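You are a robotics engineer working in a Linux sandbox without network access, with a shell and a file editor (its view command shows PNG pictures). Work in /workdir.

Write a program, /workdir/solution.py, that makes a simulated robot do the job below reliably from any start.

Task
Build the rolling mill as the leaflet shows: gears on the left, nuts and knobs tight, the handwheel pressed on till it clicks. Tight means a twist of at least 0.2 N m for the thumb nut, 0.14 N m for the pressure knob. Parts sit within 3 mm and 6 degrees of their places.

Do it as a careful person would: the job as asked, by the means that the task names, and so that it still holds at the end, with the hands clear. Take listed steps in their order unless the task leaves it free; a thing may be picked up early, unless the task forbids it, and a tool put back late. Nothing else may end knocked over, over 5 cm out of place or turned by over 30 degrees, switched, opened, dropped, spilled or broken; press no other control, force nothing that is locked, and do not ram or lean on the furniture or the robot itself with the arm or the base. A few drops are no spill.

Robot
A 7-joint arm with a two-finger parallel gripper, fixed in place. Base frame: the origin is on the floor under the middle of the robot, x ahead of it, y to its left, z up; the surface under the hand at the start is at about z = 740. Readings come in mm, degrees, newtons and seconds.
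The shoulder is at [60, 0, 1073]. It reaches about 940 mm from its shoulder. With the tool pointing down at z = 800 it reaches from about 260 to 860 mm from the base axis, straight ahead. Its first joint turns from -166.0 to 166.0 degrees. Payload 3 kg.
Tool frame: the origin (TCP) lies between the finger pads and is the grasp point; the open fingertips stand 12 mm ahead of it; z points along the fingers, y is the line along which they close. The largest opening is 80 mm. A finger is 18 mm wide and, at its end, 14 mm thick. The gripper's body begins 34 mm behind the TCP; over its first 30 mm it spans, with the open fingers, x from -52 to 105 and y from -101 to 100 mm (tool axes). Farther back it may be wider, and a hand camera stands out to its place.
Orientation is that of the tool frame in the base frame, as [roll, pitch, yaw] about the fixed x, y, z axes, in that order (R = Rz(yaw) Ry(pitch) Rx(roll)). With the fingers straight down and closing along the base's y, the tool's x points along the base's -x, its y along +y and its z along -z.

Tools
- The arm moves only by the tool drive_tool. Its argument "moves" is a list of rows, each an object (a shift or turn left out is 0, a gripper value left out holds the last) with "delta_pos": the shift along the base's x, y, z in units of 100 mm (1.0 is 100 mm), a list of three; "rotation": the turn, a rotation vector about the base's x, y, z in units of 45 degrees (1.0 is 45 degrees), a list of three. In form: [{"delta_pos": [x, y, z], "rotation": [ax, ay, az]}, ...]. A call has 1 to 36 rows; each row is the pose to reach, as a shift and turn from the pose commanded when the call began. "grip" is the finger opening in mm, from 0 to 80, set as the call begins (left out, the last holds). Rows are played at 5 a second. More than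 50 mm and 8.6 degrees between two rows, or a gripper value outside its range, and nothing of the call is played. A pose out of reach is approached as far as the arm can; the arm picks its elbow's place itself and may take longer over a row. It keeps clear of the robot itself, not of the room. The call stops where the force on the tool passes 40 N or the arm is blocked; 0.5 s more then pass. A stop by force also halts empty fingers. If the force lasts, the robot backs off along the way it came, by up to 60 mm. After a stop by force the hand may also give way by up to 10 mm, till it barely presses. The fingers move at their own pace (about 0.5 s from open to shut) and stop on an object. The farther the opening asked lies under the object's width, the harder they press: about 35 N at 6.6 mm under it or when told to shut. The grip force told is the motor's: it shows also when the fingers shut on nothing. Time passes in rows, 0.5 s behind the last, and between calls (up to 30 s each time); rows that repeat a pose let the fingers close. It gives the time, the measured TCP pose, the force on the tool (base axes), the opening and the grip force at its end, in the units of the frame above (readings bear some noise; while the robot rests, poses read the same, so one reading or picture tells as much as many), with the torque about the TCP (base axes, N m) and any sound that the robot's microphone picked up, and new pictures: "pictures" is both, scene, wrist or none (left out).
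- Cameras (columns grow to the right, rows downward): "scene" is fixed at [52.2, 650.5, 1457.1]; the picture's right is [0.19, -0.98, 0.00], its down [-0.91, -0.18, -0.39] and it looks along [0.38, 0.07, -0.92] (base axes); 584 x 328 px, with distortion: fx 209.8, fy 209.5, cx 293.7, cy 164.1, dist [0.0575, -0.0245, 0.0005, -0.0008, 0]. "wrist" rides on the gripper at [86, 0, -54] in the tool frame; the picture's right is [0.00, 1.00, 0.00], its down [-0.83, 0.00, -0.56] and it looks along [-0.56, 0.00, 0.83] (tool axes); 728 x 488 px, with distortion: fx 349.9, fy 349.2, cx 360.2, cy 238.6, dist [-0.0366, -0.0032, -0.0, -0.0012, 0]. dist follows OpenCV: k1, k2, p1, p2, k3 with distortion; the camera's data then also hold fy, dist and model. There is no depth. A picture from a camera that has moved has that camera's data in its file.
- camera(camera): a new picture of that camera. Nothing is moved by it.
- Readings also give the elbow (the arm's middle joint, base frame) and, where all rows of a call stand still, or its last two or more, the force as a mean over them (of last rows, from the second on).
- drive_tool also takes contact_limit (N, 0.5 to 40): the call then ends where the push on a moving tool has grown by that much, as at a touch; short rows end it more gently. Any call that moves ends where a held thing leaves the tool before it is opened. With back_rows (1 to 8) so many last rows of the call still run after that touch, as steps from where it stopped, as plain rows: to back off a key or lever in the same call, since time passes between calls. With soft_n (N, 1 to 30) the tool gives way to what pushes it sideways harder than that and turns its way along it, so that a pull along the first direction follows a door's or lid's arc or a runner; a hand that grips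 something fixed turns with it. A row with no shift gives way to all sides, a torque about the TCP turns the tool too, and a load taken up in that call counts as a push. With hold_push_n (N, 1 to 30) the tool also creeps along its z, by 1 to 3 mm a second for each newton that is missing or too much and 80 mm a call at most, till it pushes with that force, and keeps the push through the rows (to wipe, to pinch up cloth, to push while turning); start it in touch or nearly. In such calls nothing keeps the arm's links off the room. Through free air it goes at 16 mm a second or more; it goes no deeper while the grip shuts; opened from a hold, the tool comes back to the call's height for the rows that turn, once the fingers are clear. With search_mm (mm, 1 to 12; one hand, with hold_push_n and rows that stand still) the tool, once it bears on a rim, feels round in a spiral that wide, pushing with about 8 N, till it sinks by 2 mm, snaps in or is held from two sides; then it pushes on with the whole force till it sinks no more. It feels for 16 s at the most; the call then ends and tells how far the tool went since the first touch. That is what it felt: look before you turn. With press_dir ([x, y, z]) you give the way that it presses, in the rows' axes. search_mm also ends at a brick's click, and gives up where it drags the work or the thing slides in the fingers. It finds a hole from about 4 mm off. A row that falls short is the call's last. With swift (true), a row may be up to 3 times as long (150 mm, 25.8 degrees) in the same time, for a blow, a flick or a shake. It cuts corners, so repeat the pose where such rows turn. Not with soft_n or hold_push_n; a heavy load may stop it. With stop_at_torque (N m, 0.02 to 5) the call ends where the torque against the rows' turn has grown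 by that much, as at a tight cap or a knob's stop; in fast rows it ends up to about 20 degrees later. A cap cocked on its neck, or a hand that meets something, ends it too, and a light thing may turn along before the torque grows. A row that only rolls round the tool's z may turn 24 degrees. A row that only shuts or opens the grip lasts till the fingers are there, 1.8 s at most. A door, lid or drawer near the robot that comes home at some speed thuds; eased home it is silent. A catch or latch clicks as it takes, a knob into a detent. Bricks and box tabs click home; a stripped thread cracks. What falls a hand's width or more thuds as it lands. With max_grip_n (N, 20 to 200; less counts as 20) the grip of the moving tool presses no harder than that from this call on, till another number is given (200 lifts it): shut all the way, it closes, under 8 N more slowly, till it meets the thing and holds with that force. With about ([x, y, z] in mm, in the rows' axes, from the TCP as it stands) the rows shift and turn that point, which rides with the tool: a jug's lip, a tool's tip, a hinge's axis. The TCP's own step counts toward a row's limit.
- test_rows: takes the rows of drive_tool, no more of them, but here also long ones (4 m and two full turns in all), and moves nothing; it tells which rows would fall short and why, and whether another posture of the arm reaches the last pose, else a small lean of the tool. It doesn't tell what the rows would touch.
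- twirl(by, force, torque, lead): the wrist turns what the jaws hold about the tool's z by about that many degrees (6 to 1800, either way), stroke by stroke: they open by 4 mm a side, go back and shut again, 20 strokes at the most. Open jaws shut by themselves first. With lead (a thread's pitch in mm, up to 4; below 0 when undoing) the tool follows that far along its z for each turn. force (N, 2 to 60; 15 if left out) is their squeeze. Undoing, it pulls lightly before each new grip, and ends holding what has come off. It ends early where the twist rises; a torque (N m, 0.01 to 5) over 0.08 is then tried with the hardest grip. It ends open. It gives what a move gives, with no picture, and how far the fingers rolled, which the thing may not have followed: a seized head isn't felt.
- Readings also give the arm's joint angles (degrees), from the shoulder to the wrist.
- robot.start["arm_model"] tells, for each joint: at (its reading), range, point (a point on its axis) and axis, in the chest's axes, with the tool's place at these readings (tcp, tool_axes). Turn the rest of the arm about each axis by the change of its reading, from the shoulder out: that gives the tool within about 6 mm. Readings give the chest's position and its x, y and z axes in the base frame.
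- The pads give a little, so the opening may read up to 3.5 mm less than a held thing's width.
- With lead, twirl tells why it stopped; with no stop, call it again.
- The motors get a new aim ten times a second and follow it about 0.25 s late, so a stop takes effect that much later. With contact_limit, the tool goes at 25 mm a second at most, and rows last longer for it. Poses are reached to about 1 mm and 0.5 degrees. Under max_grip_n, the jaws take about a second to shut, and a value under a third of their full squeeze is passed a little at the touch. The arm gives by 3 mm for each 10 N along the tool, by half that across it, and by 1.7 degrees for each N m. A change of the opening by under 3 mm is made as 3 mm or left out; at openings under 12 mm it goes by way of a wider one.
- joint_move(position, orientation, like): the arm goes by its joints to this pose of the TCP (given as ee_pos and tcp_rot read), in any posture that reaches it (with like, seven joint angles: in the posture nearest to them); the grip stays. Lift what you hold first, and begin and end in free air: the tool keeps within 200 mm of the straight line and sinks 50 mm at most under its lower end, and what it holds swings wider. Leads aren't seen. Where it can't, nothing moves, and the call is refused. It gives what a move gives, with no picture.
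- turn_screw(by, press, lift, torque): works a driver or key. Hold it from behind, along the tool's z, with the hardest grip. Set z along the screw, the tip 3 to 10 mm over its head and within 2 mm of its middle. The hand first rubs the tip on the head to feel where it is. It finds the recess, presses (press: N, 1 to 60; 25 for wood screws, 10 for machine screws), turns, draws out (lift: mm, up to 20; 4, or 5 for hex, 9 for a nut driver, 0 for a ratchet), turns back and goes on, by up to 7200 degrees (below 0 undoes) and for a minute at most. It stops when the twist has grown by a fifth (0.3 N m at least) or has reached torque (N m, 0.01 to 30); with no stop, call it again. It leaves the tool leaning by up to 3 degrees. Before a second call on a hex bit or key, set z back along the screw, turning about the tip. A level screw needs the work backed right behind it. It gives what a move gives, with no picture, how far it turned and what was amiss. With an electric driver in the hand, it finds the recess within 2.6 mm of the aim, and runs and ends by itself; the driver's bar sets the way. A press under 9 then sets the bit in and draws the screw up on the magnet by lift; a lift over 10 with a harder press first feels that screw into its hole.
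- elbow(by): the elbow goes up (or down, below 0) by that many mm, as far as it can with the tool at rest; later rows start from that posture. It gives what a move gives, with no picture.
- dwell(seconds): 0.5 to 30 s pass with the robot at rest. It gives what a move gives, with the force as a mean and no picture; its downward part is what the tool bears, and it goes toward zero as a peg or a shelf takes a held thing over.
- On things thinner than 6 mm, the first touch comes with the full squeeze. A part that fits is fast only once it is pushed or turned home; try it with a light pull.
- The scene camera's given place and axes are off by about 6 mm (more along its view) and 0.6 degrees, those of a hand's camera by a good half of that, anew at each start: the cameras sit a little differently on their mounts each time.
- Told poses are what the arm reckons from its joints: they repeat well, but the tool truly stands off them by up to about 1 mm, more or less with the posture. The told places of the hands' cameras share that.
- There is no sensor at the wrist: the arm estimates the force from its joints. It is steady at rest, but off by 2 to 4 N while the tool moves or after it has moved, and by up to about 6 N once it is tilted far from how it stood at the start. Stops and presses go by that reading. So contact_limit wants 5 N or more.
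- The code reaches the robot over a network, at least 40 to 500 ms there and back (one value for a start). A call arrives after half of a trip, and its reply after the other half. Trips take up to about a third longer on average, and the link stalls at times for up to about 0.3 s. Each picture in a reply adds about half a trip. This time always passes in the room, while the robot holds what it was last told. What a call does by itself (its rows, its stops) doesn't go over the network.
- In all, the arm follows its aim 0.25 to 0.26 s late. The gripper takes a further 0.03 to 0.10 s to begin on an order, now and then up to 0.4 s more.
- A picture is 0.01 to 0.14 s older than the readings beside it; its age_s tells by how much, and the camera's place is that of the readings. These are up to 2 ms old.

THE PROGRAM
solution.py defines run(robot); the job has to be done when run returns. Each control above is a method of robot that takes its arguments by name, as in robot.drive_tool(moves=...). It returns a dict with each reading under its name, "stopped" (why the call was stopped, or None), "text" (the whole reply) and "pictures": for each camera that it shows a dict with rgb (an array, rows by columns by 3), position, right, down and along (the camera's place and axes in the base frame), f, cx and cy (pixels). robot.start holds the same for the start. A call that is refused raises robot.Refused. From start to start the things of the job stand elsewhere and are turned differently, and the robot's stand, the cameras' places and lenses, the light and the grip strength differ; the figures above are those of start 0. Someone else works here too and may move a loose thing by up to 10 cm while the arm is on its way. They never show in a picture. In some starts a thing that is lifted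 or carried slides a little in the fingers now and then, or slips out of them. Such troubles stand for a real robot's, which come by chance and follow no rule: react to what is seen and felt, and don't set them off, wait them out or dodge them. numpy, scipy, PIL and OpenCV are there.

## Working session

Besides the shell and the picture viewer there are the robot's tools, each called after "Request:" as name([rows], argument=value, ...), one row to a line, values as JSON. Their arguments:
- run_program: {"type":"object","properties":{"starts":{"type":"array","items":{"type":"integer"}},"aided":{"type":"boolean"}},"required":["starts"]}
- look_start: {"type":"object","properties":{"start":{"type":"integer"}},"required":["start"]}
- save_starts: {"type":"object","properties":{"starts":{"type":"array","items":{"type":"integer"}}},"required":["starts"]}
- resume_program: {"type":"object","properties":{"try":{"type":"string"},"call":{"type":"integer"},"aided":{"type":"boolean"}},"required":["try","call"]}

Start 0 reads:
time_s: 0.0
ee_pos: [349.0, 437.4, 1037.5]
tcp_rot: [-179.9, 0.0, 180.0]
contact_force: [0.0, 0.0, 0.0]
torque: [0.0, 0.0, 0.0]
finger_gap: 80.0
finger_force: 0.1
joint angles: [56.4, -1.8, 0.1, 125.9, 0.0, 56.0, 56.6]
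elbow: [99.8, 60.1, 1391.1]
chest position: [-0.0, 0.1, 1073.1]
chest axes: [[1.0, 0.0, 0.0], [0.0, 1.0, 0.0], [0.0, 0.0, 1.0]]
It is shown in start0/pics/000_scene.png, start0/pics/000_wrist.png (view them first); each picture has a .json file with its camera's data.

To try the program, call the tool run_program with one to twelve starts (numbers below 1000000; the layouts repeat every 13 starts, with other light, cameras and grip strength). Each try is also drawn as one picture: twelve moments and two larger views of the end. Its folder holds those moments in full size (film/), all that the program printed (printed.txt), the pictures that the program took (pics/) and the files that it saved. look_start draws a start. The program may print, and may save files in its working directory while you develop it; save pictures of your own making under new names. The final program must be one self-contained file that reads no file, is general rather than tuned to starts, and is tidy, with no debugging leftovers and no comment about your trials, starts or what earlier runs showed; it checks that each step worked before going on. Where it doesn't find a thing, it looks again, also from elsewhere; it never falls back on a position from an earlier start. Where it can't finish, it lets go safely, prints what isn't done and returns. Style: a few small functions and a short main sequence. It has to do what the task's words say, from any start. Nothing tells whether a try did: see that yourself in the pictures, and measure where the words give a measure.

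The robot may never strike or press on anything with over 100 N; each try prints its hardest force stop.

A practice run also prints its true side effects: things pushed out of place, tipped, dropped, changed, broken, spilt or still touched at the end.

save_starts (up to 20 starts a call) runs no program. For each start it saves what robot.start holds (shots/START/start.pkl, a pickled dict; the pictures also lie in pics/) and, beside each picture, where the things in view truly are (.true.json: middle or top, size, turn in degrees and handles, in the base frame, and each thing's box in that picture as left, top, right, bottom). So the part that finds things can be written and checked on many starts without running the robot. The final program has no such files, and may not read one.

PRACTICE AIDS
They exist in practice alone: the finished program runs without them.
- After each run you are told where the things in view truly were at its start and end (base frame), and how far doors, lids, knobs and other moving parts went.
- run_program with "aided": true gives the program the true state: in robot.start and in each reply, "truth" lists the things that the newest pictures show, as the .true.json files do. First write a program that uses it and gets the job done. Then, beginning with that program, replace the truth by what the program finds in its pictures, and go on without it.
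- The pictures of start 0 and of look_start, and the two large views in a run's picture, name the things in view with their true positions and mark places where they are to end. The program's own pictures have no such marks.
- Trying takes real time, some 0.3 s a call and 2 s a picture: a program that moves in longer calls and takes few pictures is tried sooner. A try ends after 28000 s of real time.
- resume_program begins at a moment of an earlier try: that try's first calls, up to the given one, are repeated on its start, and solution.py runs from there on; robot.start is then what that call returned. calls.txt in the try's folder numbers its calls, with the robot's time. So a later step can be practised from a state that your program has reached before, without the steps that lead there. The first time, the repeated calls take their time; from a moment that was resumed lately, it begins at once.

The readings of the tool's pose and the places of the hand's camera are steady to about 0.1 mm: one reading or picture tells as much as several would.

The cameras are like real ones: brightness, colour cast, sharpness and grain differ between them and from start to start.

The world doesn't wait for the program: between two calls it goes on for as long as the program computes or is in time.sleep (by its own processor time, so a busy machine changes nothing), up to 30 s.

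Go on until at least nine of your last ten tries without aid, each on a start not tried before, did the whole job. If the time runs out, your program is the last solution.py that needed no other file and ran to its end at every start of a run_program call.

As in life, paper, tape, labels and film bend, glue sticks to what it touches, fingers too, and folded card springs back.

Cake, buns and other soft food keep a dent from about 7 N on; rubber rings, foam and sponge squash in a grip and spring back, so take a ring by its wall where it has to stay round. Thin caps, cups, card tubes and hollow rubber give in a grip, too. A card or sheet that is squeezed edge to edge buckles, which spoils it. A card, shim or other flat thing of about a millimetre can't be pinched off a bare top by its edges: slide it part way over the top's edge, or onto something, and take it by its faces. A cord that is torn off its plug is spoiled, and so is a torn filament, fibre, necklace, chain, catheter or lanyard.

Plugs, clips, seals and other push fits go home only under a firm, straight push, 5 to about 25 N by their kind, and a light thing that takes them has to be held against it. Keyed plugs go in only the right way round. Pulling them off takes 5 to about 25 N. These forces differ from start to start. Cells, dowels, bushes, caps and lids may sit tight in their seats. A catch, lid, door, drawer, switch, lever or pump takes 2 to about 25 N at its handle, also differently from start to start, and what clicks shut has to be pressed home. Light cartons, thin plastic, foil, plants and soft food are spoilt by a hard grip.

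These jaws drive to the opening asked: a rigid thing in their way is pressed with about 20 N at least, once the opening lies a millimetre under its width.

```bash
cd /workdir && ls -laR . | head -50 && cat start0/pics/*.json | head -200
```

```text
.:
total 16
drwxr-xr-x  4 agent agent 4096 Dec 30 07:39 .
drwxr-xr-x 22 root  root  4096 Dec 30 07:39 ..
drwxr-xr-x  2 agent agent 4096 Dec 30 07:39 pics
drwxr-xr-x  3 agent agent 4096 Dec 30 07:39 start0

./pics:
total 8
drwxr-xr-x 2 agent agent 4096 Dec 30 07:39 .
drwxr-xr-x 4 agent agent 4096 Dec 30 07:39 ..

./start0:
total 12
drwxr-xr-x 3 agent agent 4096 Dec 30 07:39 .
drwxr-xr-x 4 agent agent 4096 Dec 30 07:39 ..
drwxr-xr-x 2 agent agent 4096 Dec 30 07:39 pics

./start0/pics:
total 824
drwxr-xr-x 2 agent agent   4096 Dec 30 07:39 .
drwxr-xr-x 3 agent agent   4096 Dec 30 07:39 ..
-rw-r--r-- 1 agent agent    272 Jan  1  1970 000_scene.json
-rw-r--r-- 1 agent agent 301532 Jan  1  1970 000_scene.png
-rw-r--r-- 1 agent agent    269 Jan  1  1970 000_wrist.json
-rw-r--r-- 1 agent agent 523640 Jan  1  1970 000_wrist.png
{"position": [52.2, 650.5, 1457.1], "right": [0.1913, -0.9815, 0.0], "down": [-0.9051, -0.1764, -0.387], "along": [0.3798, 0.074, -0.9221], "f": 209.8, "cx": 293.7, "cy": 164.1, "fy": 209.5, "dist": [0.0575, -0.0245, 0.0005, -0.0008, 0], "model": "radial", "age_s": 0.044}{"position": [262.2, 437.7, 1090.3], "right": [0.0007, 1.0, -0.0024], "down": [0.8271, 0.0007, 0.562], "along": [0.562, -0.0023, -0.8271], "f": 349.9, "cx": 360.2, "cy": 238.6, "fy": 349.2, "dist": [-0.0366, -0.0032, -0.0, -0.0012, 0], "model": "radial", "age_s": 0.03}
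```

View /workdir/start0/pics/000_scene.png

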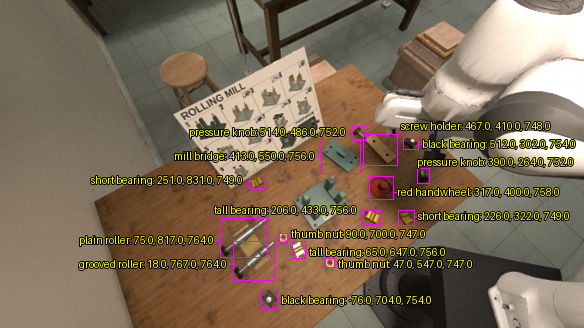

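View /workdir/start0/pics/000_wrist.png

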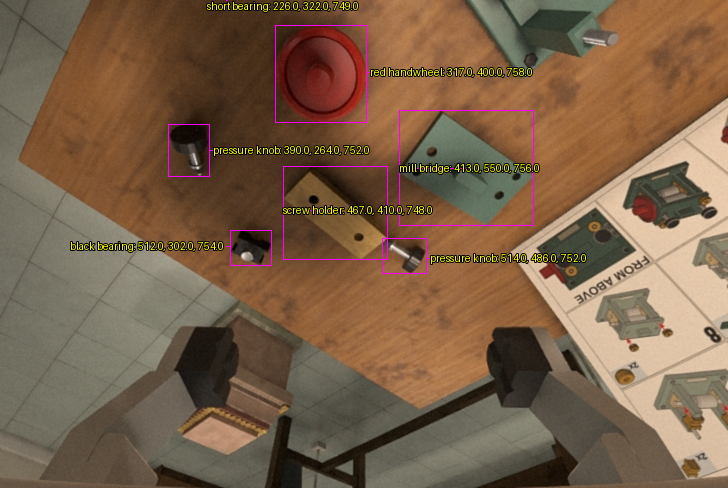

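Request:
save_starts(starts=[0,1,2,3,4,5,6,7,8,9,10,11,12])

```text
shots/0: start.pkl, pics/000_scene.true.json, pics/000_wrist.true.json
shots/1: start.pkl, pics/000_scene.true.json, pics/000_wrist.true.json
shots/2: start.pkl, pics/000_scene.true.json, pics/000_wrist.true.json
shots/3: start.pkl, pics/000_scene.true.json, pics/000_wrist.true.json
shots/4: start.pkl, pics/000_scene.true.json, pics/000_wrist.true.json
shots/5: start.pkl, pics/000_scene.true.json, pics/000_wrist.true.json
shots/6: start.pkl, pics/000_scene.true.json, pics/000_wrist.true.json
shots/7: start.pkl, pics/000_scene.true.json, pics/000_wrist.true.json
shots/8: start.pkl, pics/000_scene.true.json, pics/000_wrist.true.json
shots/9: start.pkl, pics/000_scene.true.json, pics/000_wrist.true.json
shots/10: start.pkl, pics/000_scene.true.json, pics/000_wrist.true.json
shots/11: start.pkl, pics/000_scene.true.json, pics/000_wrist.true.json
shots/12: start.pkl, pics/000_scene.true.json, pics/000_wrist.true.json
```

Request:
look_start(start=1)

```text
time_s: 0.0
ee_pos: [-99.1, 474.7, 1130.2]
tcp_rot: [180.0, 0.0, 180.0]
contact_force: [0.0, 0.0, 0.0]
torque: [0.0, 0.0, 0.0]
finger_gap: 80.0
finger_force: 0.0
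joint angles: [77.0, -11.9, 29.4, 121.3, 6.2, 69.3, 103.6]
elbow: [22.1, 13.8, 1397.0]
chest position: [-0.1, -0.2, 1073.2]
chest axes: [[1.0, 0.0, 0.0], [0.0, 1.0, 0.0], [0.0, 0.0, 1.0]]
pictures: runs/002_start1/pics/000_scene.png, runs/002_start1/pics/000_wrist.png
```

```bash
cd /workdir && nproc && free -g && python3 -V && python3 -c "import cv2, scipy, numpy; print(cv2.__version__, scipy.__version__, numpy.__version__)"; pip list 2>/dev/null
```

```text
2
               total        used        free      shared  buff/cache   available
Mem:               3           0           3           0           0           3
Swap:              0           0           0
Python 3.13.15
4.12.0 1.16.1 2.3.5
```

```bash
cd /workdir && cat shots/0/pics/000_scene.true.json; echo; cat shots/0/pics/000_wrist.true.json; echo; python3 -c "
import pickle
s=pickle.load(open('shots/0/start.pkl','rb'))
for k,v in s.items():
    if k=='pictures':
        for c,p in v.items(): print(c,{a:(b if a!='rgb' else b.shape) for a,b in p.items()})
    else: print(k,v)
"; ls -R runs shots/0
```

```text
{"time_s": 0.0, "things": [{"name": "short bearing", "centre": [251.0, 831.0, 749.0], "size": [25.0, 40.0, 18.0], "yaw": -142.0, "tilt": 0, "foot_top_z": [740.0, 758.0], "box": [249, 177, 264, 188]}, {"name": "tall bearing", "centre": [65.0, 647.0, 756.0], "size": [25.0, 40.0, 33.0], "yaw": -52.0, "tilt": 0, "foot_top_z": [740.0, 773.0], "box": [292, 241, 305, 258]}, {"name": "black bearing", "centre": [-76.0, 704.0, 754.0], "size": [25.0, 40.0, 28.0], "yaw": 150.0, "tilt": 0, "foot_top_z": [740.0, 768.0], "box": [261, 289, 277, 308]}, {"name": "short bearing", "centre": [226.0, 322.0, 749.0], "size": [25.0, 40.0, 18.0], "yaw": -58.0, "tilt": 0, "foot_top_z": [740.0, 758.0], "box": [398, 210, 414, 225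]}, {"name": "tall bearing", "centre": [206.0, 433.0, 756.0], "size": [25.0, 40.0, 33.0], "yaw": -19.0, "tilt": 0, "foot_top_z": [740.0, 773.0], "box": [363, 210, 380, 224]}, {"name": "black bearing", "centre": [512.0, 302.0, 754.0], "size": [25.0, 40.0, 28.0], "yaw": 148.0, "tilt": 0, "foot_top_z": [740.0, 768.0], "box": [403, 137, 418, 149]}, {"name": "grooved roller", "centre": [18.0, 767.0, 764.0], "size": [32.0, 32.0, 133.0], "yaw": 46.0, "tilt": 90, "foot_top_z": [747.0, 780.0], "box": [233, 241, 274, 280]}, {"name": "plain roller", "centre": [75.0, 817.0, 764.0], "size": [32.0, 32.0, 156.0], "yaw": -130.0, "tilt": 90, "foot_top_z": [747.0, 780.0], "box": [220, 218, 267, 257]}, {"name": "mill bridge", "centre": [413.0, 550.0, 756.0], "size": [124.0, 73.0, 32.0], "yaw": -122.0, "tilt": 0, "foot_top_z": [740.0, 772.0], "box": [321, 139, 360, 173]}, {"name": "thumb nut", "centre": [90.0, 700.0, 747.0], "size": [26.0, 26.0, 15.0], "yaw": 140.0, "tilt": 0, "foot_top_z": [740.0, 755.0], "box": [279, 233, 287, 242]}, {"name": "pressure knob", "centre": [390.0, 264.0, 752.0], "size": [34.0, 34.0, 51.0], "yaw": -55.0, "tilt": 72, "foot_top_z": [724.0, 780.0], "box": [417, 168, 429, 183]}, {"name": "thumb nut", "centre": [47.0, 547.0, 747.0], "size": [26.0, 26.0, 15.0], "yaw": -38.0, "tilt": 0, "foot_top_z": [740.0, 755.0], "box": [325, 258, 334, 267]}, {"name": "pressure knob", "centre": [514.0, 486.0, 752.0], "size": [34.0, 34.0, 51.0], "yaw": -130.0, "tilt": 72, "foot_top_z": [727.0, 777.0], "box": [352, 126, 366, 140]}, {"name": "red handwheel", "centre": [317.0, 400.0, 758.0], "size": [84.0, 82.0, 36.0], "yaw": -61.0, "tilt": 0, "foot_top_z": [740.0, 776.0], "box": [369, 176, 393, 199]}, {"name": "screw holder", "centre": [467.0, 410.0, 748.0], "size": [45.0, 120.0, 16.0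], "yaw": -45.0, "tilt": 0, "foot_top_z": [740.0, 756.0], "box": [363, 134, 397, 165]}]}
{"time_s": 0.0, "things": [{"name": "short bearing", "centre": [251.0, 831.0, 749.0], "size": [25.0, 40.0, 18.0], "yaw": -142.0, "tilt": 0, "foot_top_z": [740.0, 758.0]}, {"name": "tall bearing", "centre": [65.0, 647.0, 756.0], "size": [25.0, 40.0, 33.0], "yaw": -52.0, "tilt": 0, "foot_top_z": [740.0, 773.0]}, {"name": "black bearing", "centre": [-76.0, 704.0, 754.0], "size": [25.0, 40.0, 28.0], "yaw": 150.0, "tilt": 0, "foot_top_z": [740.0, 768.0]}, {"name": "short bearing", "centre": [226.0, 322.0, 749.0], "size": [25.0, 40.0, 18.0], "yaw": -58.0, "tilt": 0, "foot_top_z": [740.0, 758.0], "box": [207, -30, 248, -9]}, {"name": "tall bearing", "centre": [206.0, 433.0, 756.0], "size": [25.0, 40.0, 33.0], "yaw": -19.0, "tilt": 0, "foot_top_z": [740.0, 773.0]}, {"name": "black bearing", "centre": [512.0, 302.0, 754.0], "size": [25.0, 40.0, 28.0], "yaw": 148.0, "tilt": 0, "foot_top_z": [740.0, 768.0], "box": [230, 230, 271, 265]}, {"name": "grooved roller", "centre": [18.0, 767.0, 764.0], "size": [32.0, 32.0, 133.0], "yaw": 46.0, "tilt": 90, "foot_top_z": [747.0, 780.0]}, {"name": "plain roller", "centre": [75.0, 817.0, 764.0], "size": [32.0, 32.0, 156.0], "yaw": -130.0, "tilt": 90, "foot_top_z": [747.0, 780.0]}, {"name": "mill bridge", "centre": [413.0, 550.0, 756.0], "size": [124.0, 73.0, 32.0], "yaw": -122.0, "tilt": 0, "foot_top_z": [740.0, 772.0], "box": [399, 110, 533, 225]}, {"name": "thumb nut", "centre": [90.0, 700.0, 747.0], "size": [26.0, 26.0, 15.0], "yaw": 140.0, "tilt": 0, "foot_top_z": [740.0, 755.0]}, {"name": "pressure knob", "centre": [390.0, 264.0, 752.0], "size": [34.0, 34.0, 51.0], "yaw": -55.0, "tilt": 72, "foot_top_z": [724.0, 780.0], "box": [168, 124, 209, 176]}, {"name":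 "thumb nut", "centre": [47.0, 547.0, 747.0], "size": [26.0, 26.0, 15.0], "yaw": -38.0, "tilt": 0, "foot_top_z": [740.0, 755.0]}, {"name": "pressure knob", "centre": [514.0, 486.0, 752.0], "size": [34.0, 34.0, 51.0], "yaw": -130.0, "tilt": 72, "foot_top_z": [727.0, 777.0], "box": [382, 238, 426, 273]}, {"name": "red handwheel", "centre": [317.0, 400.0, 758.0], "size": [84.0, 82.0, 36.0], "yaw": -61.0, "tilt": 0, "foot_top_z": [740.0, 776.0], "box": [275, 25, 366, 122]}, {"name": "screw holder", "centre": [467.0, 410.0, 748.0], "size": [45.0, 120.0, 16.0], "yaw": -45.0, "tilt": 0, "foot_top_z": [740.0, 756.0], "box": [283, 166, 387, 259]}]}
stopped None
text time_s: 0.0
ee_pos: [349.0, 437.4, 1037.5]
tcp_rot: [-179.9, 0.0, 180.0]
contact_force: [0.0, 0.0, 0.0]
torque: [0.0, 0.0, 0.0]
finger_gap: 80.0
finger_force: 0.1
joint angles: [56.4, -1.8, 0.1, 125.9, 0.0, 56.0, 56.6]
elbow: [99.8, 60.1, 1391.1]
chest position: [-0.0, 0.1, 1073.1]
chest axes: [[1.0, 0.0, 0.0], [0.0, 1.0, 0.0], [0.0, 0.0, 1.0]]
time_s 0.0
ee_pos [349.0, 437.4, 1037.5]
tcp_rot [-179.9, 0.0, 180.0]
contact_force [0.0, 0.0, 0.0]
torque [0.0, 0.0, 0.0]
finger_gap 80.0
finger_force 0.1
joint angles [56.4, -1.8, 0.1, 125.9, 0.0, 56.0, 56.6]
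elbow [99.8, 60.1, 1391.1]
chest position [-0.0, 0.1, 1073.1]
chest axes [[1.0, 0.0, 0.0], [0.0, 1.0, 0.0], [0.0, 0.0, 1.0]]
scene {'position': array([  52.2,  650.5, 1457.1]), 'right': array([ 0.1913, -0.9815,  0.    ]), 'down': array([-0.9051, -0.1764, -0.387 ]), 'along': array([ 0.3798,  0.074 , -0.9221]), 'f': 209.8, 'cx': 293.7, 'cy': 164.1, 'fy': 209.5, 'dist': array([ 0.0575, -0.0245,  0.0005, -0.0008,  0.    ]), 'model': 'radial', 'age_s': 0.044, 'rgb': (328, 584, 3)}
wrist {'position': array([ 262.2,  437.7, 1090.3]), 'right': array([ 7.0e-04,  1.0e+00, -2.4e-03]), 'down': array([8.271e-01, 7.000e-04, 5.620e-01]), 'along': array([ 0.562 , -0.0023, -0.8271]), 'f': 349.9, 'cx': 360.2, 'cy': 238.6, 'fy': 349.2, 'dist': array([-0.0366, -0.0032, -0.    , -0.0012,  0.    ]), 'model': 'radial', 'age_s': 0.03, 'rgb': (488, 728, 3)}
arm_model {'at': [56.43, -1.82, 0.11, 125.92, 0.0, 55.96, 56.56], 'range': [[-164.0, 164.0], [-99.0, 99.0], [-164.0, 164.0], [6.0, 174.0], [-164.0, 164.0], [-33.0, 179.0], [-209.0, 119.0]], 'point': [[60.0, 0.0, 0.0], [60.0, 0.0, 0.0], [54.5, -8.3, 315.8], [99.9, 60.4, 318.5], [300.7, 364.3, 171.5], [300.7, 364.3, 171.5], [349.2, 437.6, 64.4]], 'axis': [[0.0, 0.0, 1.0], [-0.8333, 0.5529, 0.0], [-0.0175, -0.0264, 0.9995], [-0.8343, 0.5513, -0.0001], [0.4565, 0.6909, -0.5606], [-0.8343, 0.5513, -0.0001], [-0.0005, -0.001, -1.0]], 'slides': [False, False, False, False, False, False, False], 'tcp': [349.1, 437.5, -35.6], 'tool_axes': [[-1.0, 0.0002, 0.0005], [0.0002, 1.0, -0.001], [-0.0005, -0.001, -1.0]]}
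runs:
002_start1

runs/002_start1:
pics

runs/002_start1/pics:
000_scene.json
000_scene.png
000_wrist.json
000_wrist.png

shots/0:
pics
start.pkl

shots/0/pics:
000_scene.json
000_scene.png
000_scene.true.json
000_wrist.json
000_wrist.png
000_wrist.true.json
```

View /workdir/runs/002_start1/pics/000_scene.png

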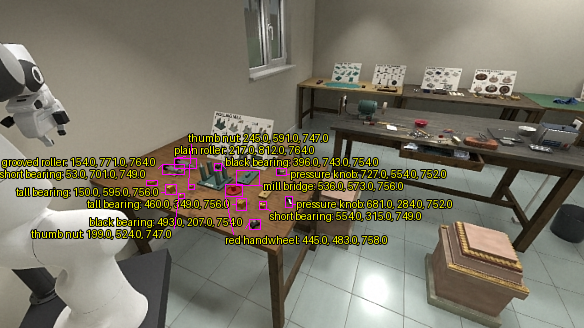

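View /workdir/runs/002_start1/pics/000_wrist.png

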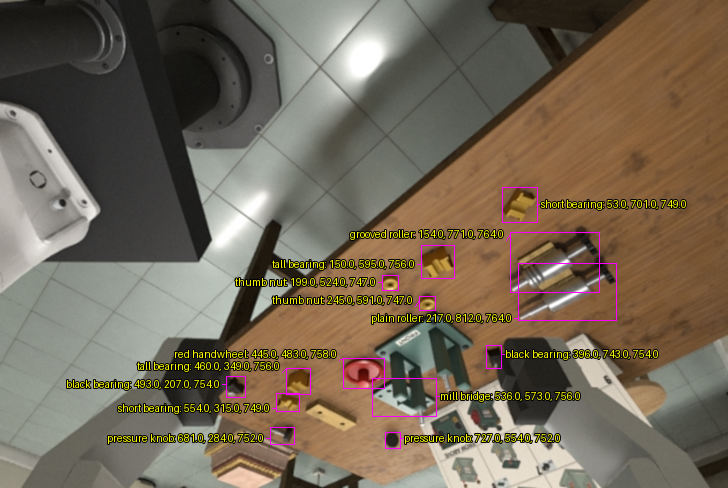

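```bash
cd /workdir && mkdir -p dev && cat > dev/sheet.py <<'E'
import pickle, numpy as np, cv2, json
ims=[];ws=[]
for i in range(13):
    s=pickle.load(open(f'shots/{i}/start.pkl','rb'))
    p=s['pictures']
    print(i,s['ee_pos'],s['tcp_rot'],s['joint angles'],s['chest position'],s['arm_model']['point'][0])
    for c in p: print('   ',c,p[c]['rgb'].shape,p[c]['position'],p[c]['along'],p[c]['f'],p[c]['cx'],p[c]['cy'],p[c]['dist'])
    ims.append(cv2.resize(p['scene']['rgb'],(584,328)));ws.append(cv2.resize(p['wrist']['rgb'],(546,366)))
def sheet(l,n):
    l=l+[np.zeros_like(l[0])]*((-len(l))%n)
    return np.vstack([np.hstack(l[i:i+n]) for i in range(0,len(l),n)])[...,::-1]
cv2.imwrite('dev/scenes.png',sheet(ims,3));cv2.imwrite('dev/wrists.png',sheet(ws,3))
E
python3 dev/sheet.py
```

```text
0 [349.0, 437.4, 1037.5] [-179.9, 0.0, 180.0] [56.4, -1.8, 0.1, 125.9, 0.0, 56.0, 56.6] [-0.0, 0.1, 1073.1] [60.0, 0.0, 0.0]
    scene (328, 584, 3) [  52.2  650.5 1457.1] [ 0.3798  0.074  -0.9221] 209.8 293.7 164.1 [ 0.0575 -0.0245  0.0005 -0.0008  0.    ]
    wrist (488, 728, 3) [ 262.2  437.7 1090.3] [ 0.562  -0.0023 -0.8271] 349.9 360.2 238.6 [-0.0366 -0.0032 -0.     -0.0012  0.    ]
1 [-99.1, 474.7, 1130.2] [180.0, 0.0, 180.0] [77.0, -11.9, 29.4, 121.3, 6.2, 69.3, 103.6] [-0.1, -0.2, 1073.2] [60.0, 0.0, 0.0]
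    scene (328, 584, 3) [ 401.8 -495.3 1459.5] [ 0.3077  0.7977 -0.5187] 222.9 293.7 164.1 [ 0.0575 -0.0245  0.0005 -0.0008  0.    ]
    wrist (488, 728, 3) [-185.4  474.5 1183.1] [ 0.5631 -0.0014 -0.8264] 349.9 360.2 238.6 [-0.0366 -0.0032 -0.     -0.0012  0.    ]
2 [352.2, 353.0, 1132.1] [180.0, -0.1, -180.0] [49.5, -17.8, 0.7, 128.6, 0.3, 69.2, 50.1] [0.1, 0.0, 1073.0] [60.0, 0.0, 0.0]
    scene (328, 584, 3) [ 397.5  648.3 1457.5] [-0.4339 -0.3014 -0.849 ] 212.2 293.7 164.1 [ 0.0575 -0.0245  0.0005 -0.0008  0.    ]
    wrist (488, 728, 3) [ 266.1  352.5 1185. ] [ 0.5613  0.0014 -0.8276] 349.9 360.2 238.6 [-0.0366 -0.0032 -0.     -0.0012  0.    ]
3 [371.0, 217.7, 1117.5] [-180.0, 0.0, 180.0] [34.3, -31.8, 0.6, 142.8, 0.3, 69.0, 34.7] [0.0, -0.1, 1073.0] [60.0, 0.0, 0.0]
    scene (328, 584, 3) [  53.1  499.8 1459. ] [ 0.5227 -0.0351 -0.8518] 208.1 293.7 164.1 [ 0.0575 -0.0245  0.0005 -0.0008  0.    ]
    wrist (488, 728, 3) [ 284.1  218.2 1170. ] [ 5.629e-01  7.000e-04 -8.266e-01] 349.9 360.2 238.6 [-0.0366 -0.0032 -0.     -0.0012  0.    ]
4 [181.0, 337.1, 1064.7] [-180.0, 0.0, -180.0] [69.4, -33.8, 0.8, 152.1, 0.5, 61.6, 69.8] [-0.1, -0.1, 1072.9] [60.0, 0.0, 0.0]
    scene (328, 584, 3) [ 398.3  500.6 1452.6] [-0.1496  0.0503 -0.9875] 228.3 293.7 164.1 [ 0.0575 -0.0245  0.0005 -0.0008  0.    ]
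    wrist (488, 728, 3) [  94.5  336.6 1117.5] [ 5.628e-01  6.000e-04 -8.267e-01] 349.9 360.2 238.6 [-0.0366 -0.0032 -0.     -0.0012  0.    ]
5 [203.2, 400.0, 1105.4] [180.0, 0.0, 180.0] [69.5, -22.9, 0.8, 137.3, 0.3, 65.6, 70.0] [0.0, 0.1, 1073.0] [60.0, 0.0, 0.0]
    scene (328, 584, 3) [ 400.2  498.8 1458.3] [ 0.0308 -0.2126 -0.9766] 202.1 293.7 164.1 [ 0.0575 -0.0245  0.0005 -0.0008  0.    ]
    wrist (488, 728, 3) [ 116.8  400.3 1158.4] [ 5.626e-01  5.000e-04 -8.268e-01] 349.9 360.2 238.6 [-0.0366 -0.0032 -0.     -0.0012  0.    ]
6 [494.0, 259.7, 1114.3] [-180.0, 0.0, 180.0] [30.1, -8.9, 0.7, 122.3, 0.1, 66.6, 30.8] [-0.1, 0.0, 1073.1] [60.0, 0.0, 0.0]
    scene (328, 584, 3) [ 222.4 -495.6 1459.4] [ 0.4115  0.742  -0.5293] 265.1 293.7 164.1 [ 0.0575 -0.0245  0.0005 -0.0008  0.    ]
    wrist (488, 728, 3) [ 407.9  259.9 1166.8] [ 5.617e-01  2.000e-04 -8.274e-01] 349.9 360.2 238.6 [-0.0366 -0.0032 -0.     -0.0012  0.    ]
7 [372.0, 311.7, 1053.5] [180.0, 0.0, 179.9] [44.9, -17.2, 0.1, 140.0, 0.0, 57.1, 45.0] [0.1, 0.1, 1073.2] [60.0, 0.0, 0.0]
    scene (328, 584, 3) [ 219.7  648.4 1456.9] [-0.0649 -0.2753 -0.9592] 247.6 293.7 164.1 [ 0.0575 -0.0245  0.0005 -0.0008  0.    ]
    wrist (488, 728, 3) [ 284.8  311.4 1106. ] [ 5.611e-01 -6.000e-04 -8.277e-01] 349.9 360.2 238.6 [-0.0366 -0.0032 -0.     -0.0012  0.    ]
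8 [394.2, 332.8, 1118.7] [179.9, 0.0, 179.9] [43.4, -15.0, 1.3, 128.0, 0.5, 67.0, 44.6] [0.0, -0.0, 1072.9] [60.0, 0.0, 0.0]
    scene (328, 584, 3) [ 401.7 -645.8 1458.9] [ 0.2873  0.7271 -0.6236] 229.5 293.7 164.1 [ 0.0575 -0.0245  0.0005 -0.0008  0.    ]
    wrist (488, 728, 3) [ 307.5  332.2 1171.7] [ 5.622e-01  6.000e-04 -8.269e-01] 349.9 360.2 238.6 [-0.0366 -0.0032 -0.     -0.0012  0.    ]
9 [96.4, 423.7, 1090.9] [179.9, 0.1, -180.0] [71.9, -22.8, 12.1, 138.9, 5.2, 63.4, 80.9] [0.1, -0.1, 1073.0] [60.0, 0.0, 0.0]
    scene (328, 584, 3) [ 399.5  646.8 1459.1] [-0.0878 -0.5307 -0.843 ] 238.2 293.7 164.1 [ 0.0575 -0.0245  0.0005 -0.0008  0.    ]
    wrist (488, 728, 3) [   9.3  423.5 1144.1] [ 0.5649  0.0035 -0.8251] 349.9 360.2 238.6 [-0.0366 -0.0032 -0.     -0.0012  0.    ]
10 [401.0, 88.0, 1105.2] [180.0, 0.0, 180.0] [13.4, -36.9, 0.9, 148.2, 0.6, 68.6, 13.9] [-0.0, -0.1, 1073.2] [60.0, 0.0, 0.0]
    scene (328, 584, 3) [ 399.1  497.9 1457.1] [-0.1443 -0.3556 -0.9234] 209.3 293.7 164.1 [ 0.0575 -0.0245  0.0005 -0.0008  0.    ]
    wrist (488, 728, 3) [ 314.2   87.4 1158. ] [ 0.5623  0.002  -0.827 ] 349.9 360.2 238.6 [-0.0366 -0.0032 -0.     -0.0012  0.    ]
11 [154.4, 416.9, 1142.2] [180.0, 0.0, -180.0] [76.6, -23.5, 0.6, 132.5, 0.2, 71.1, 77.0] [-0.2, -0.1, 1072.9] [60.0, 0.0, 0.0]
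    scene (328, 584, 3) [ 400.7 -494.9 1459.6] [ 0.1308  0.8621 -0.4895] 244.0 293.7 164.1 [ 0.0575 -0.0245  0.0005 -0.0008  0.    ]
    wrist (488, 728, 3) [  67.7  416.5 1195.2] [ 0.5634 -0.     -0.8262] 349.9 360.2 238.6 [-0.0366 -0.0032 -0.     -0.0012  0.    ]
12 [421.5, -22.3, 1134.2] [180.0, -0.1, 180.0] [-1.9, -35.6, -1.4, 143.1, -0.9, 72.6, -2.7] [0.1, 0.2, 1072.8] [60.0, 0.0, 0.0]
    scene (328, 584, 3) [ 221.5 -495.9 1458.7] [ 0.2592  0.703  -0.6623] 265.0 293.7 164.1 [ 0.0575 -0.0245  0.0005 -0.0008  0.    ]
    wrist (488, 728, 3) [ 335.4  -22.5 1186.8] [ 5.598e-01 -2.000e-04 -8.286e-01] 349.9 360.2 238.6 [-0.0366 -0.0032 -0.     -0.0012  0.    ]
```

View /workdir/dev/scenes.png

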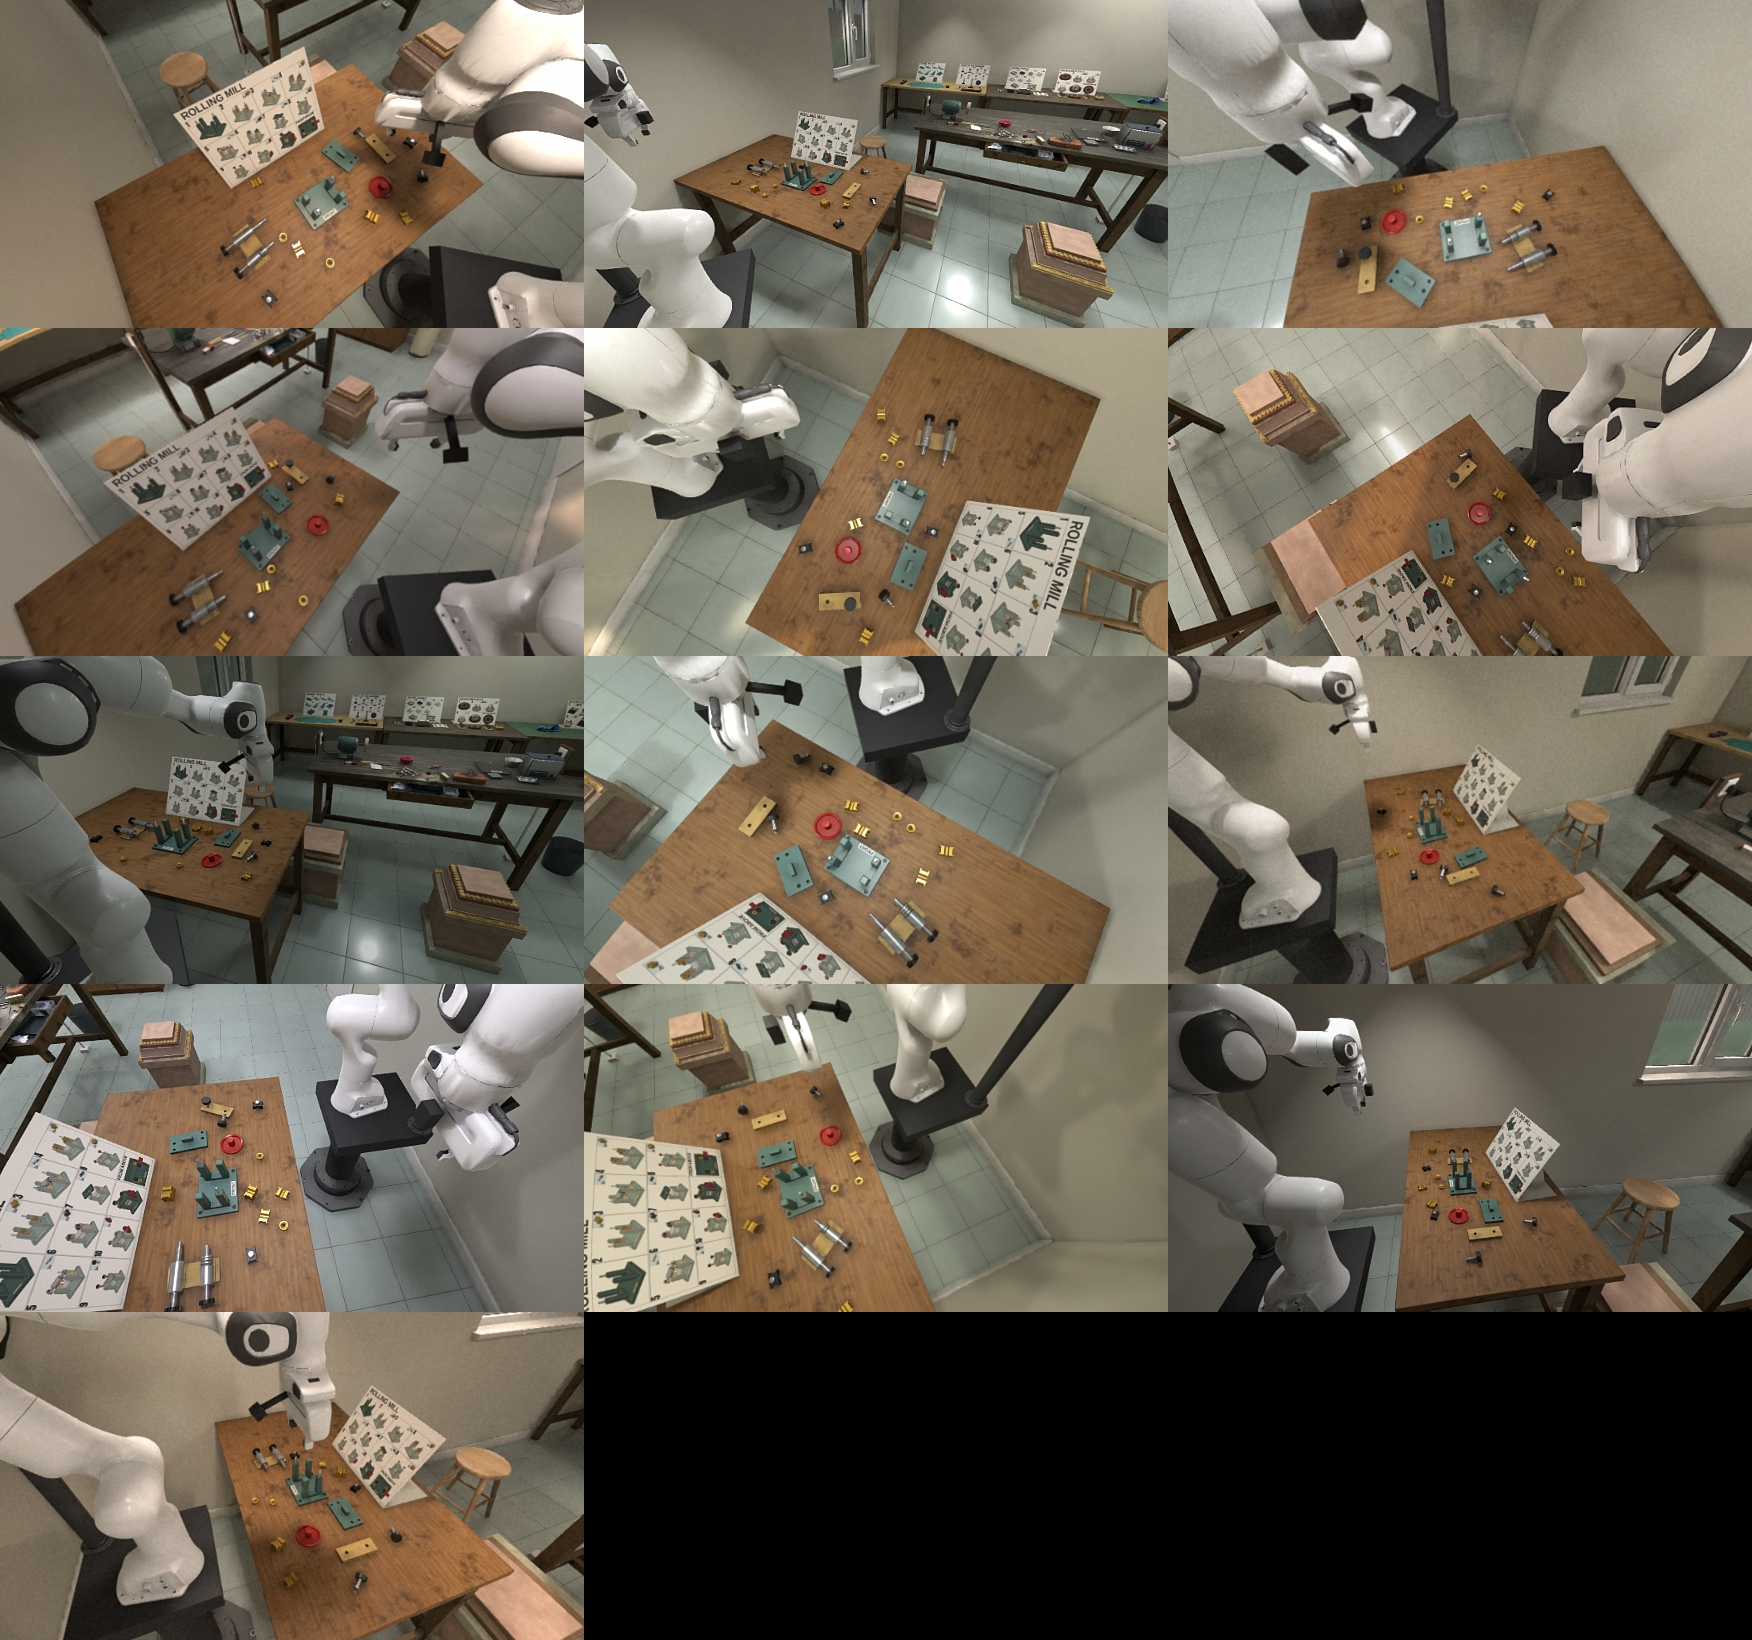

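View /workdir/dev/wrists.png

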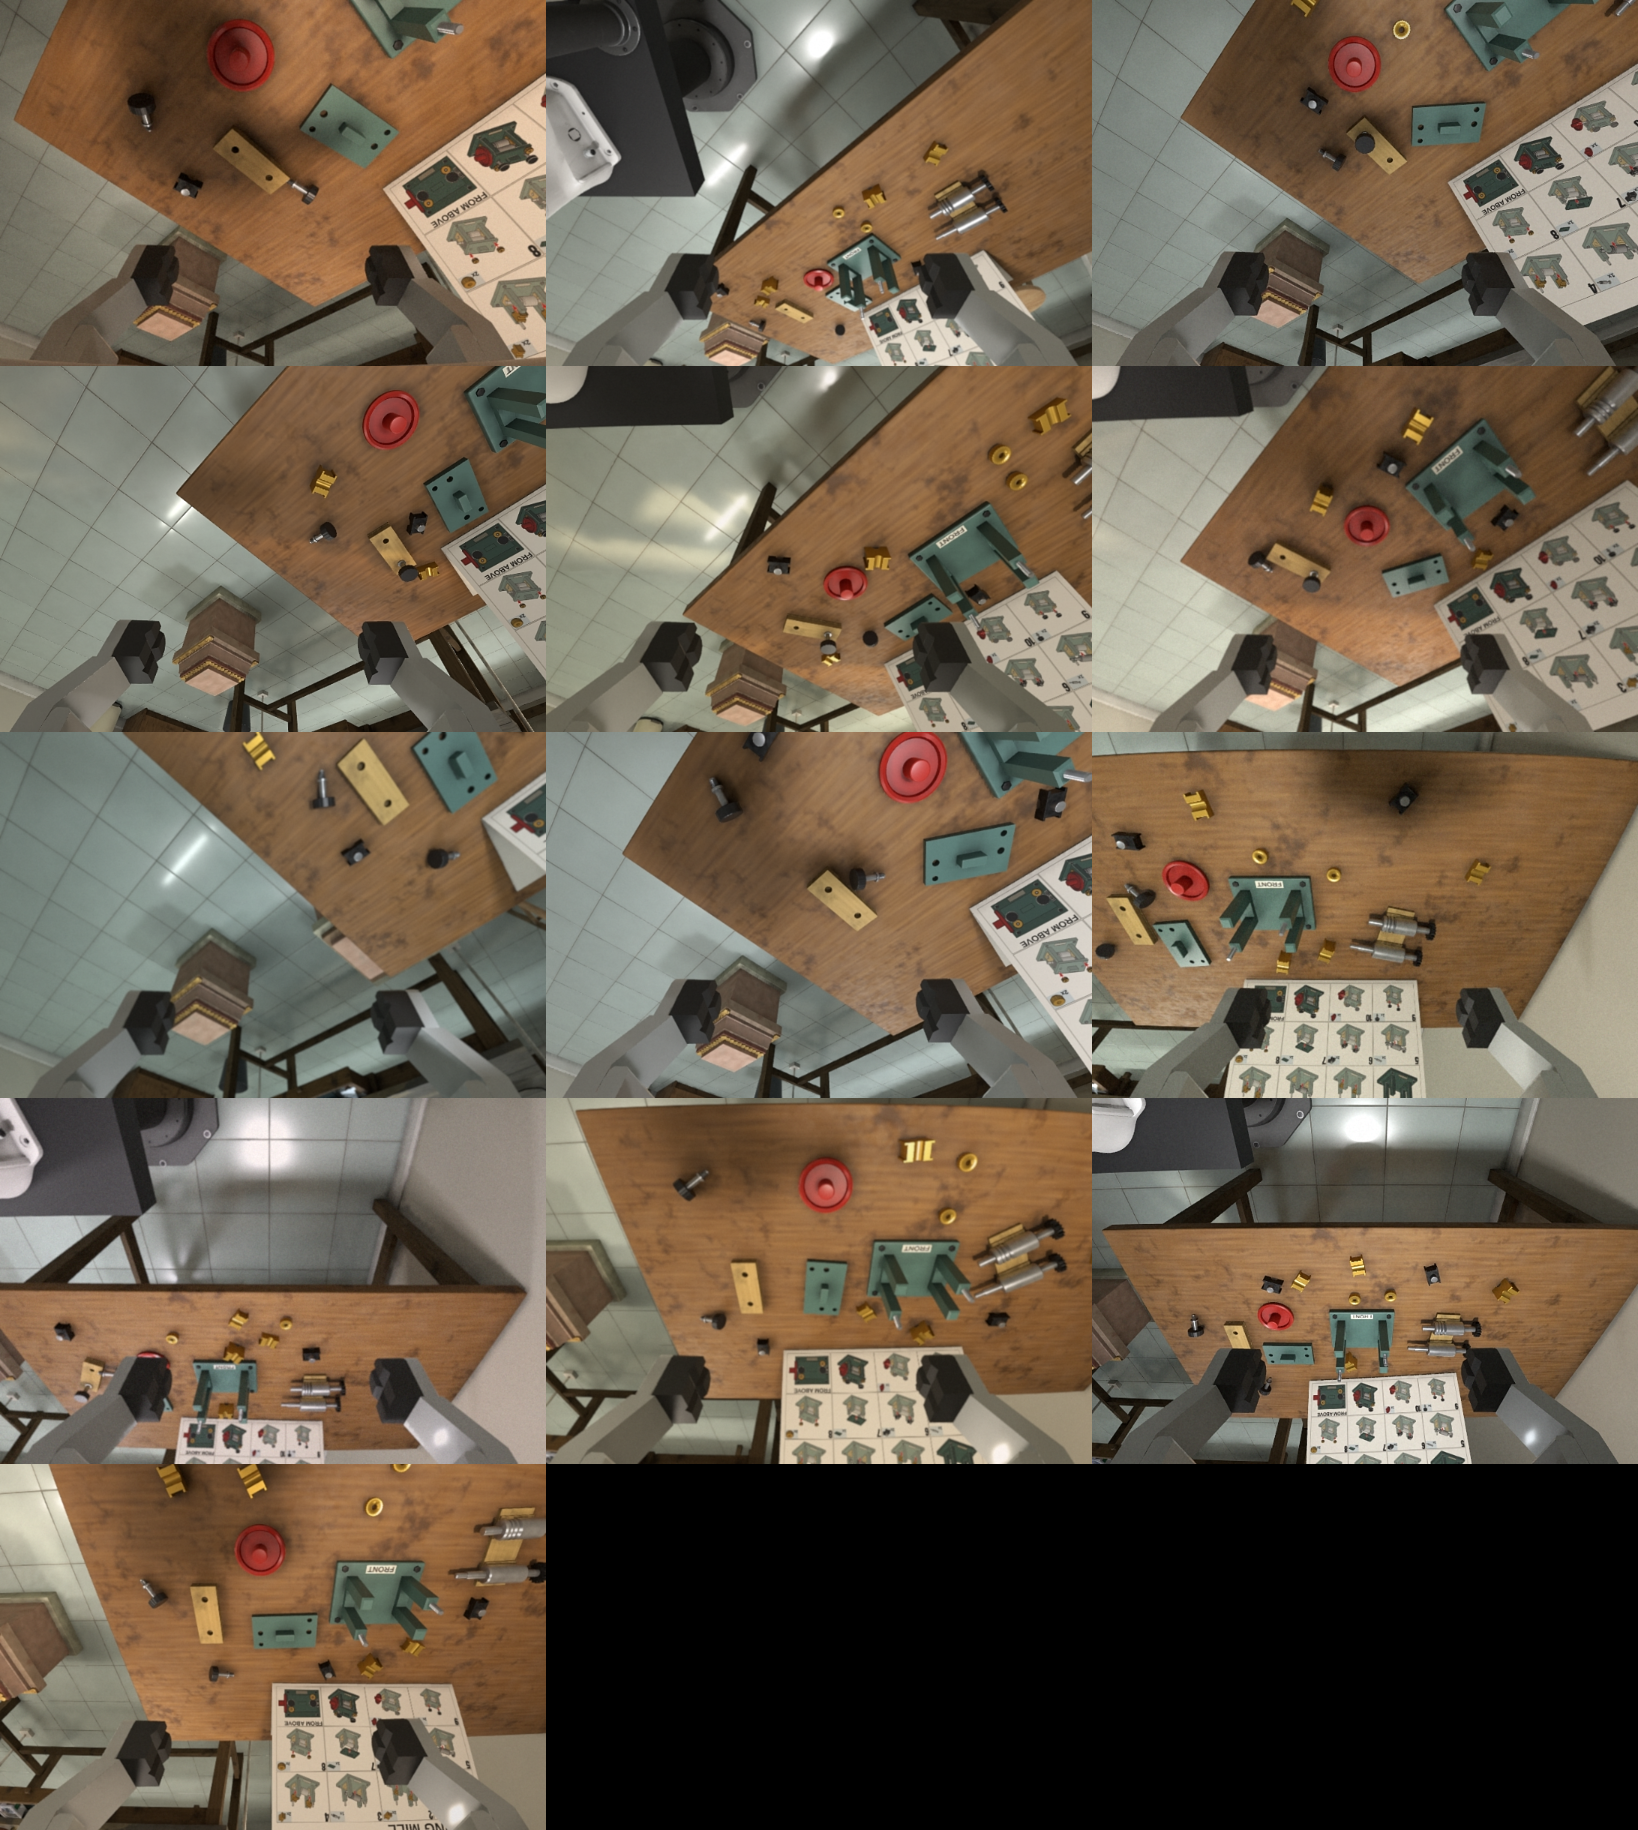

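```bash
cd /workdir && cat > dev/truth.py <<'E'
import json,numpy as np
for i in range(13):
    d={}
    for c in ('scene','wrist'):
        for t in json.load(open(f'shots/{i}/pics/000_{c}.true.json'))['things']:
            d[(t['name'],tuple(t['centre']))]=t
    print(i,' | '.join(f"{''.join(w[:2] for w in k[0].split())} {int(t['centre'][0])},{int(t['centre'][1])},{int(t['centre'][2])} y{int(t['yaw'])}"+(f" t{t['tilt']}" if t['tilt'] else '') for k,t in sorted(d.items())))
    ks=set()
    for t in d.values(): ks|=set(t.keys())
print(ks)
E
python3 dev/truth.py
```

```text
0 blbe -76,704,754 y150 | blbe 512,302,754 y148 | grro 18,767,764 y46 t90 | mibr 413,550,756 y-122 | plro 75,817,764 y-130 t90 | prkn 390,264,752 y-55 t72 | prkn 514,486,752 y-130 t72 | reha 317,400,758 y-61 | scho 467,410,748 y-45 | shbe 226,322,749 y-58 | shbe 251,831,749 y-142 | tabe 65,647,756 y-52 | tabe 206,433,756 y-19 | thnu 47,547,747 y-38 | thnu 90,700,747 y140
1 blbe 396,743,754 y-68 | blbe 493,207,754 y112 | grro 154,771,764 y39 t90 | mibr 536,573,756 y48 | plro 217,812,764 y-138 t90 | prkn 681,284,752 y-40 t72 | prkn 727,554,752 y-3 t72 | reha 445,483,758 y-46 | shbe 53,701,749 y70 | shbe 554,315,749 y151 | tabe 150,595,756 y-148 | tabe 460,349,756 y38 | thnu 199,524,747 y-148 | thnu 245,591,747 y14
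2 blbe -29,723,754 y-103 | blbe 403,269,754 y143 | grro 151,702,764 y54 t90 | mibr 445,501,756 y94 | plro 200,758,764 y-123 t90 | prkn 462,355,770 y-47 | prkn 509,291,752 y-116 t72 | reha 346,338,758 y-144 | scho 488,379,748 y-47 | shbe 135,487,749 y-24 | shbe 194,453,749 y-64 | tabe 78,657,756 y87 | tabe 256,276,756 y-129 | thnu 79,524,747 y-63 | thnu 295,408,747 y-38
3 blbe 82,630,754 y126 | blbe 521,497,754 y97 | grro 101,765,764 y26 t90 | mibr 469,556,756 y41 | plro 171,791,764 y-151 t90 | prkn 548,318,752 y-54 t72 | prkn 610,490,770 y-49 | reha 347,402,758 y-30 | shbe 153,597,749 y-169 | shbe 638,559,749 y-154 | tabe 27,700,756 y53 | tabe 439,308,756 y69 | thnu 107,477,747 y-84 | thnu 203,572,747 y-138
4 blbe 394,275,754 y-6 | blbe 469,662,754 y144 | grro 172,747,764 y55 t90 | mibr 542,558,756 y-42 | plro 220,804,764 y-122 t90 | prkn 579,367,770 y-16 | prkn 612,468,752 y55 t72 | reha 441,397,758 y-43 | shbe 145,645,749 y-139 | shbe 682,378,749 y-136 | tabe 60,630,756 y72 | tabe 372,444,756 y-179 | thnu 196,596,747 y5 | thnu 234,637,747 y-136
5 blbe 233,443,754 y-26 | blbe 327,653,754 y65 | grro 125,747,764 y52 t90 | mibr 467,508,756 y-68 | plro 176,802,764 y-124 t90 | prkn 431,200,752 y32 t72 | prkn 450,300,770 y-35 | reha 347,405,758 y-25 | scho 430,272,748 y-35 | shbe 8,572,749 y-85 | shbe 420,635,749 y79 | tabe 174,474,756 y-116 | tabe 289,330,756 y65 | thnu 38,486,747 y-57 | thnu 68,551,747 y107
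6 blbe -77,796,754 y149 | blbe 572,401,754 y-141 | grro 46,769,764 y35 t90 | mibr 436,525,756 y45 | plro 111,806,764 y-142 t90 | prkn 473,335,752 y-173 t72 | prkn 577,559,752 y108 t72 | reha 332,403,758 y-63 | scho 467,410,748 y-45 | shbe 327,665,749 y-119 | shbe 424,244,749 y126 | tabe 286,755,756 y-136 | tabe 370,606,756 y83 | thnu 25,580,747 y27 | thnu 214,430,747 y117
7 blbe 290,249,754 y-127 | blbe 357,629,754 y-76 | grro 142,731,764 y29 t90 | mibr 434,536,756 y-78 | plro 210,761,764 y-148 t90 | prkn 355,191,752 y-98 t72 | prkn 469,393,752 y117 t73 | reha 320,431,758 y-65 | scho 512,356,748 y-45 | shbe 4,583,749 y66 | shbe 238,388,749 y-116 | tabe 93,638,756 y-35 | tabe 226,474,756 y49 | thnu 84,496,747 y-107 | thnu 114,453,747 y135
8 blbe 385,397,754 y-129 | blbe 450,-65,754 y174 | grro 621,413,764 y-16 t90 | mibr 687,-59,756 y-175 | plro 691,385,764 y167 t90 | prkn 553,-97,752 y-128 t72 | prkn 714,-252,752 y-37 t72 | reha 530,6,758 y-80 | shbe 393,78,749 y-81 | shbe 508,543,749 y71 | tabe 694,259,756 y-115 | tabe 728,161,756 y-103 | thnu 479,158,747 y-71 | thnu 514,284,747 y-120
9 blbe 426,-28,754 y-96 | blbe 490,516,754 y-174 | grro 602,540,764 y-3 t90 | mibr 682,105,756 y-175 | plro 677,529,764 y180 t90 | prkn 559,32,759 y72 t96 | prkn 613,-45,770 y-118 | reha 533,139,758 y-116 | shbe 383,358,749 y-124 | shbe 446,419,749 y161 | tabe 478,342,756 y-31 | tabe 726,301,756 y178 | thnu 393,455,747 y-155 | thnu 440,210,747 y69
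10 blbe 707,482,754 y0 | blbe 789,-30,754 y89 | grro 523,435,764 y28 t90 | mibr 625,105,756 y-5 | plro 592,464,764 y-149 t90 | prkn 419,-92,752 y177 t72 | prkn 702,-130,752 y-86 t72 | reha 429,105,758 y-34 | scho 620,-40,748 y-90 | shbe 546,627,749 y111 | shbe 683,194,749 y-52 | tabe 375,229,756 y6 | tabe 738,320,756 y46 | thnu 391,312,747 y-63 | thnu 474,304,747 y-19
11 blbe 370,560,754 y109 | blbe 396,226,754 y160 | grro 512,621,764 y-7 t90 | mibr 622,224,756 y-91 | plro 585,605,764 y176 t90 | prkn 510,16,752 y163 t72 | prkn 752,140,752 y152 t72 | reha 490,214,758 y94 | shbe 349,407,749 y-80 | shbe 387,287,749 y-124 | tabe 408,723,756 y-119 | tabe 642,381,756 y-59 | thnu 425,477,747 y166 | thnu 434,399,747 y-109
12 blbe 559,369,754 y-90 | blbe 707,99,754 y-64 | grro 411,376,764 y1 t90 | mibr 609,5,756 y-89 | plro 485,369,764 y-176 t90 | prkn 520,-234,752 y-102 t72 | prkn 714,-129,752 y69 t72 | reha 453,-39,758 y-89 | scho 570,-140,748 y-90 | shbe 349,-161,749 y108 | shbe 647,270,749 y158 | tabe 350,-46,756 y-64 | tabe 691,187,756 y56 | thnu 328,163,747 y57 | thnu 387,134,747 y126
{'size', 'foot_top_z', 'centre', 'box', 'name', 'yaw', 'tilt'}
```

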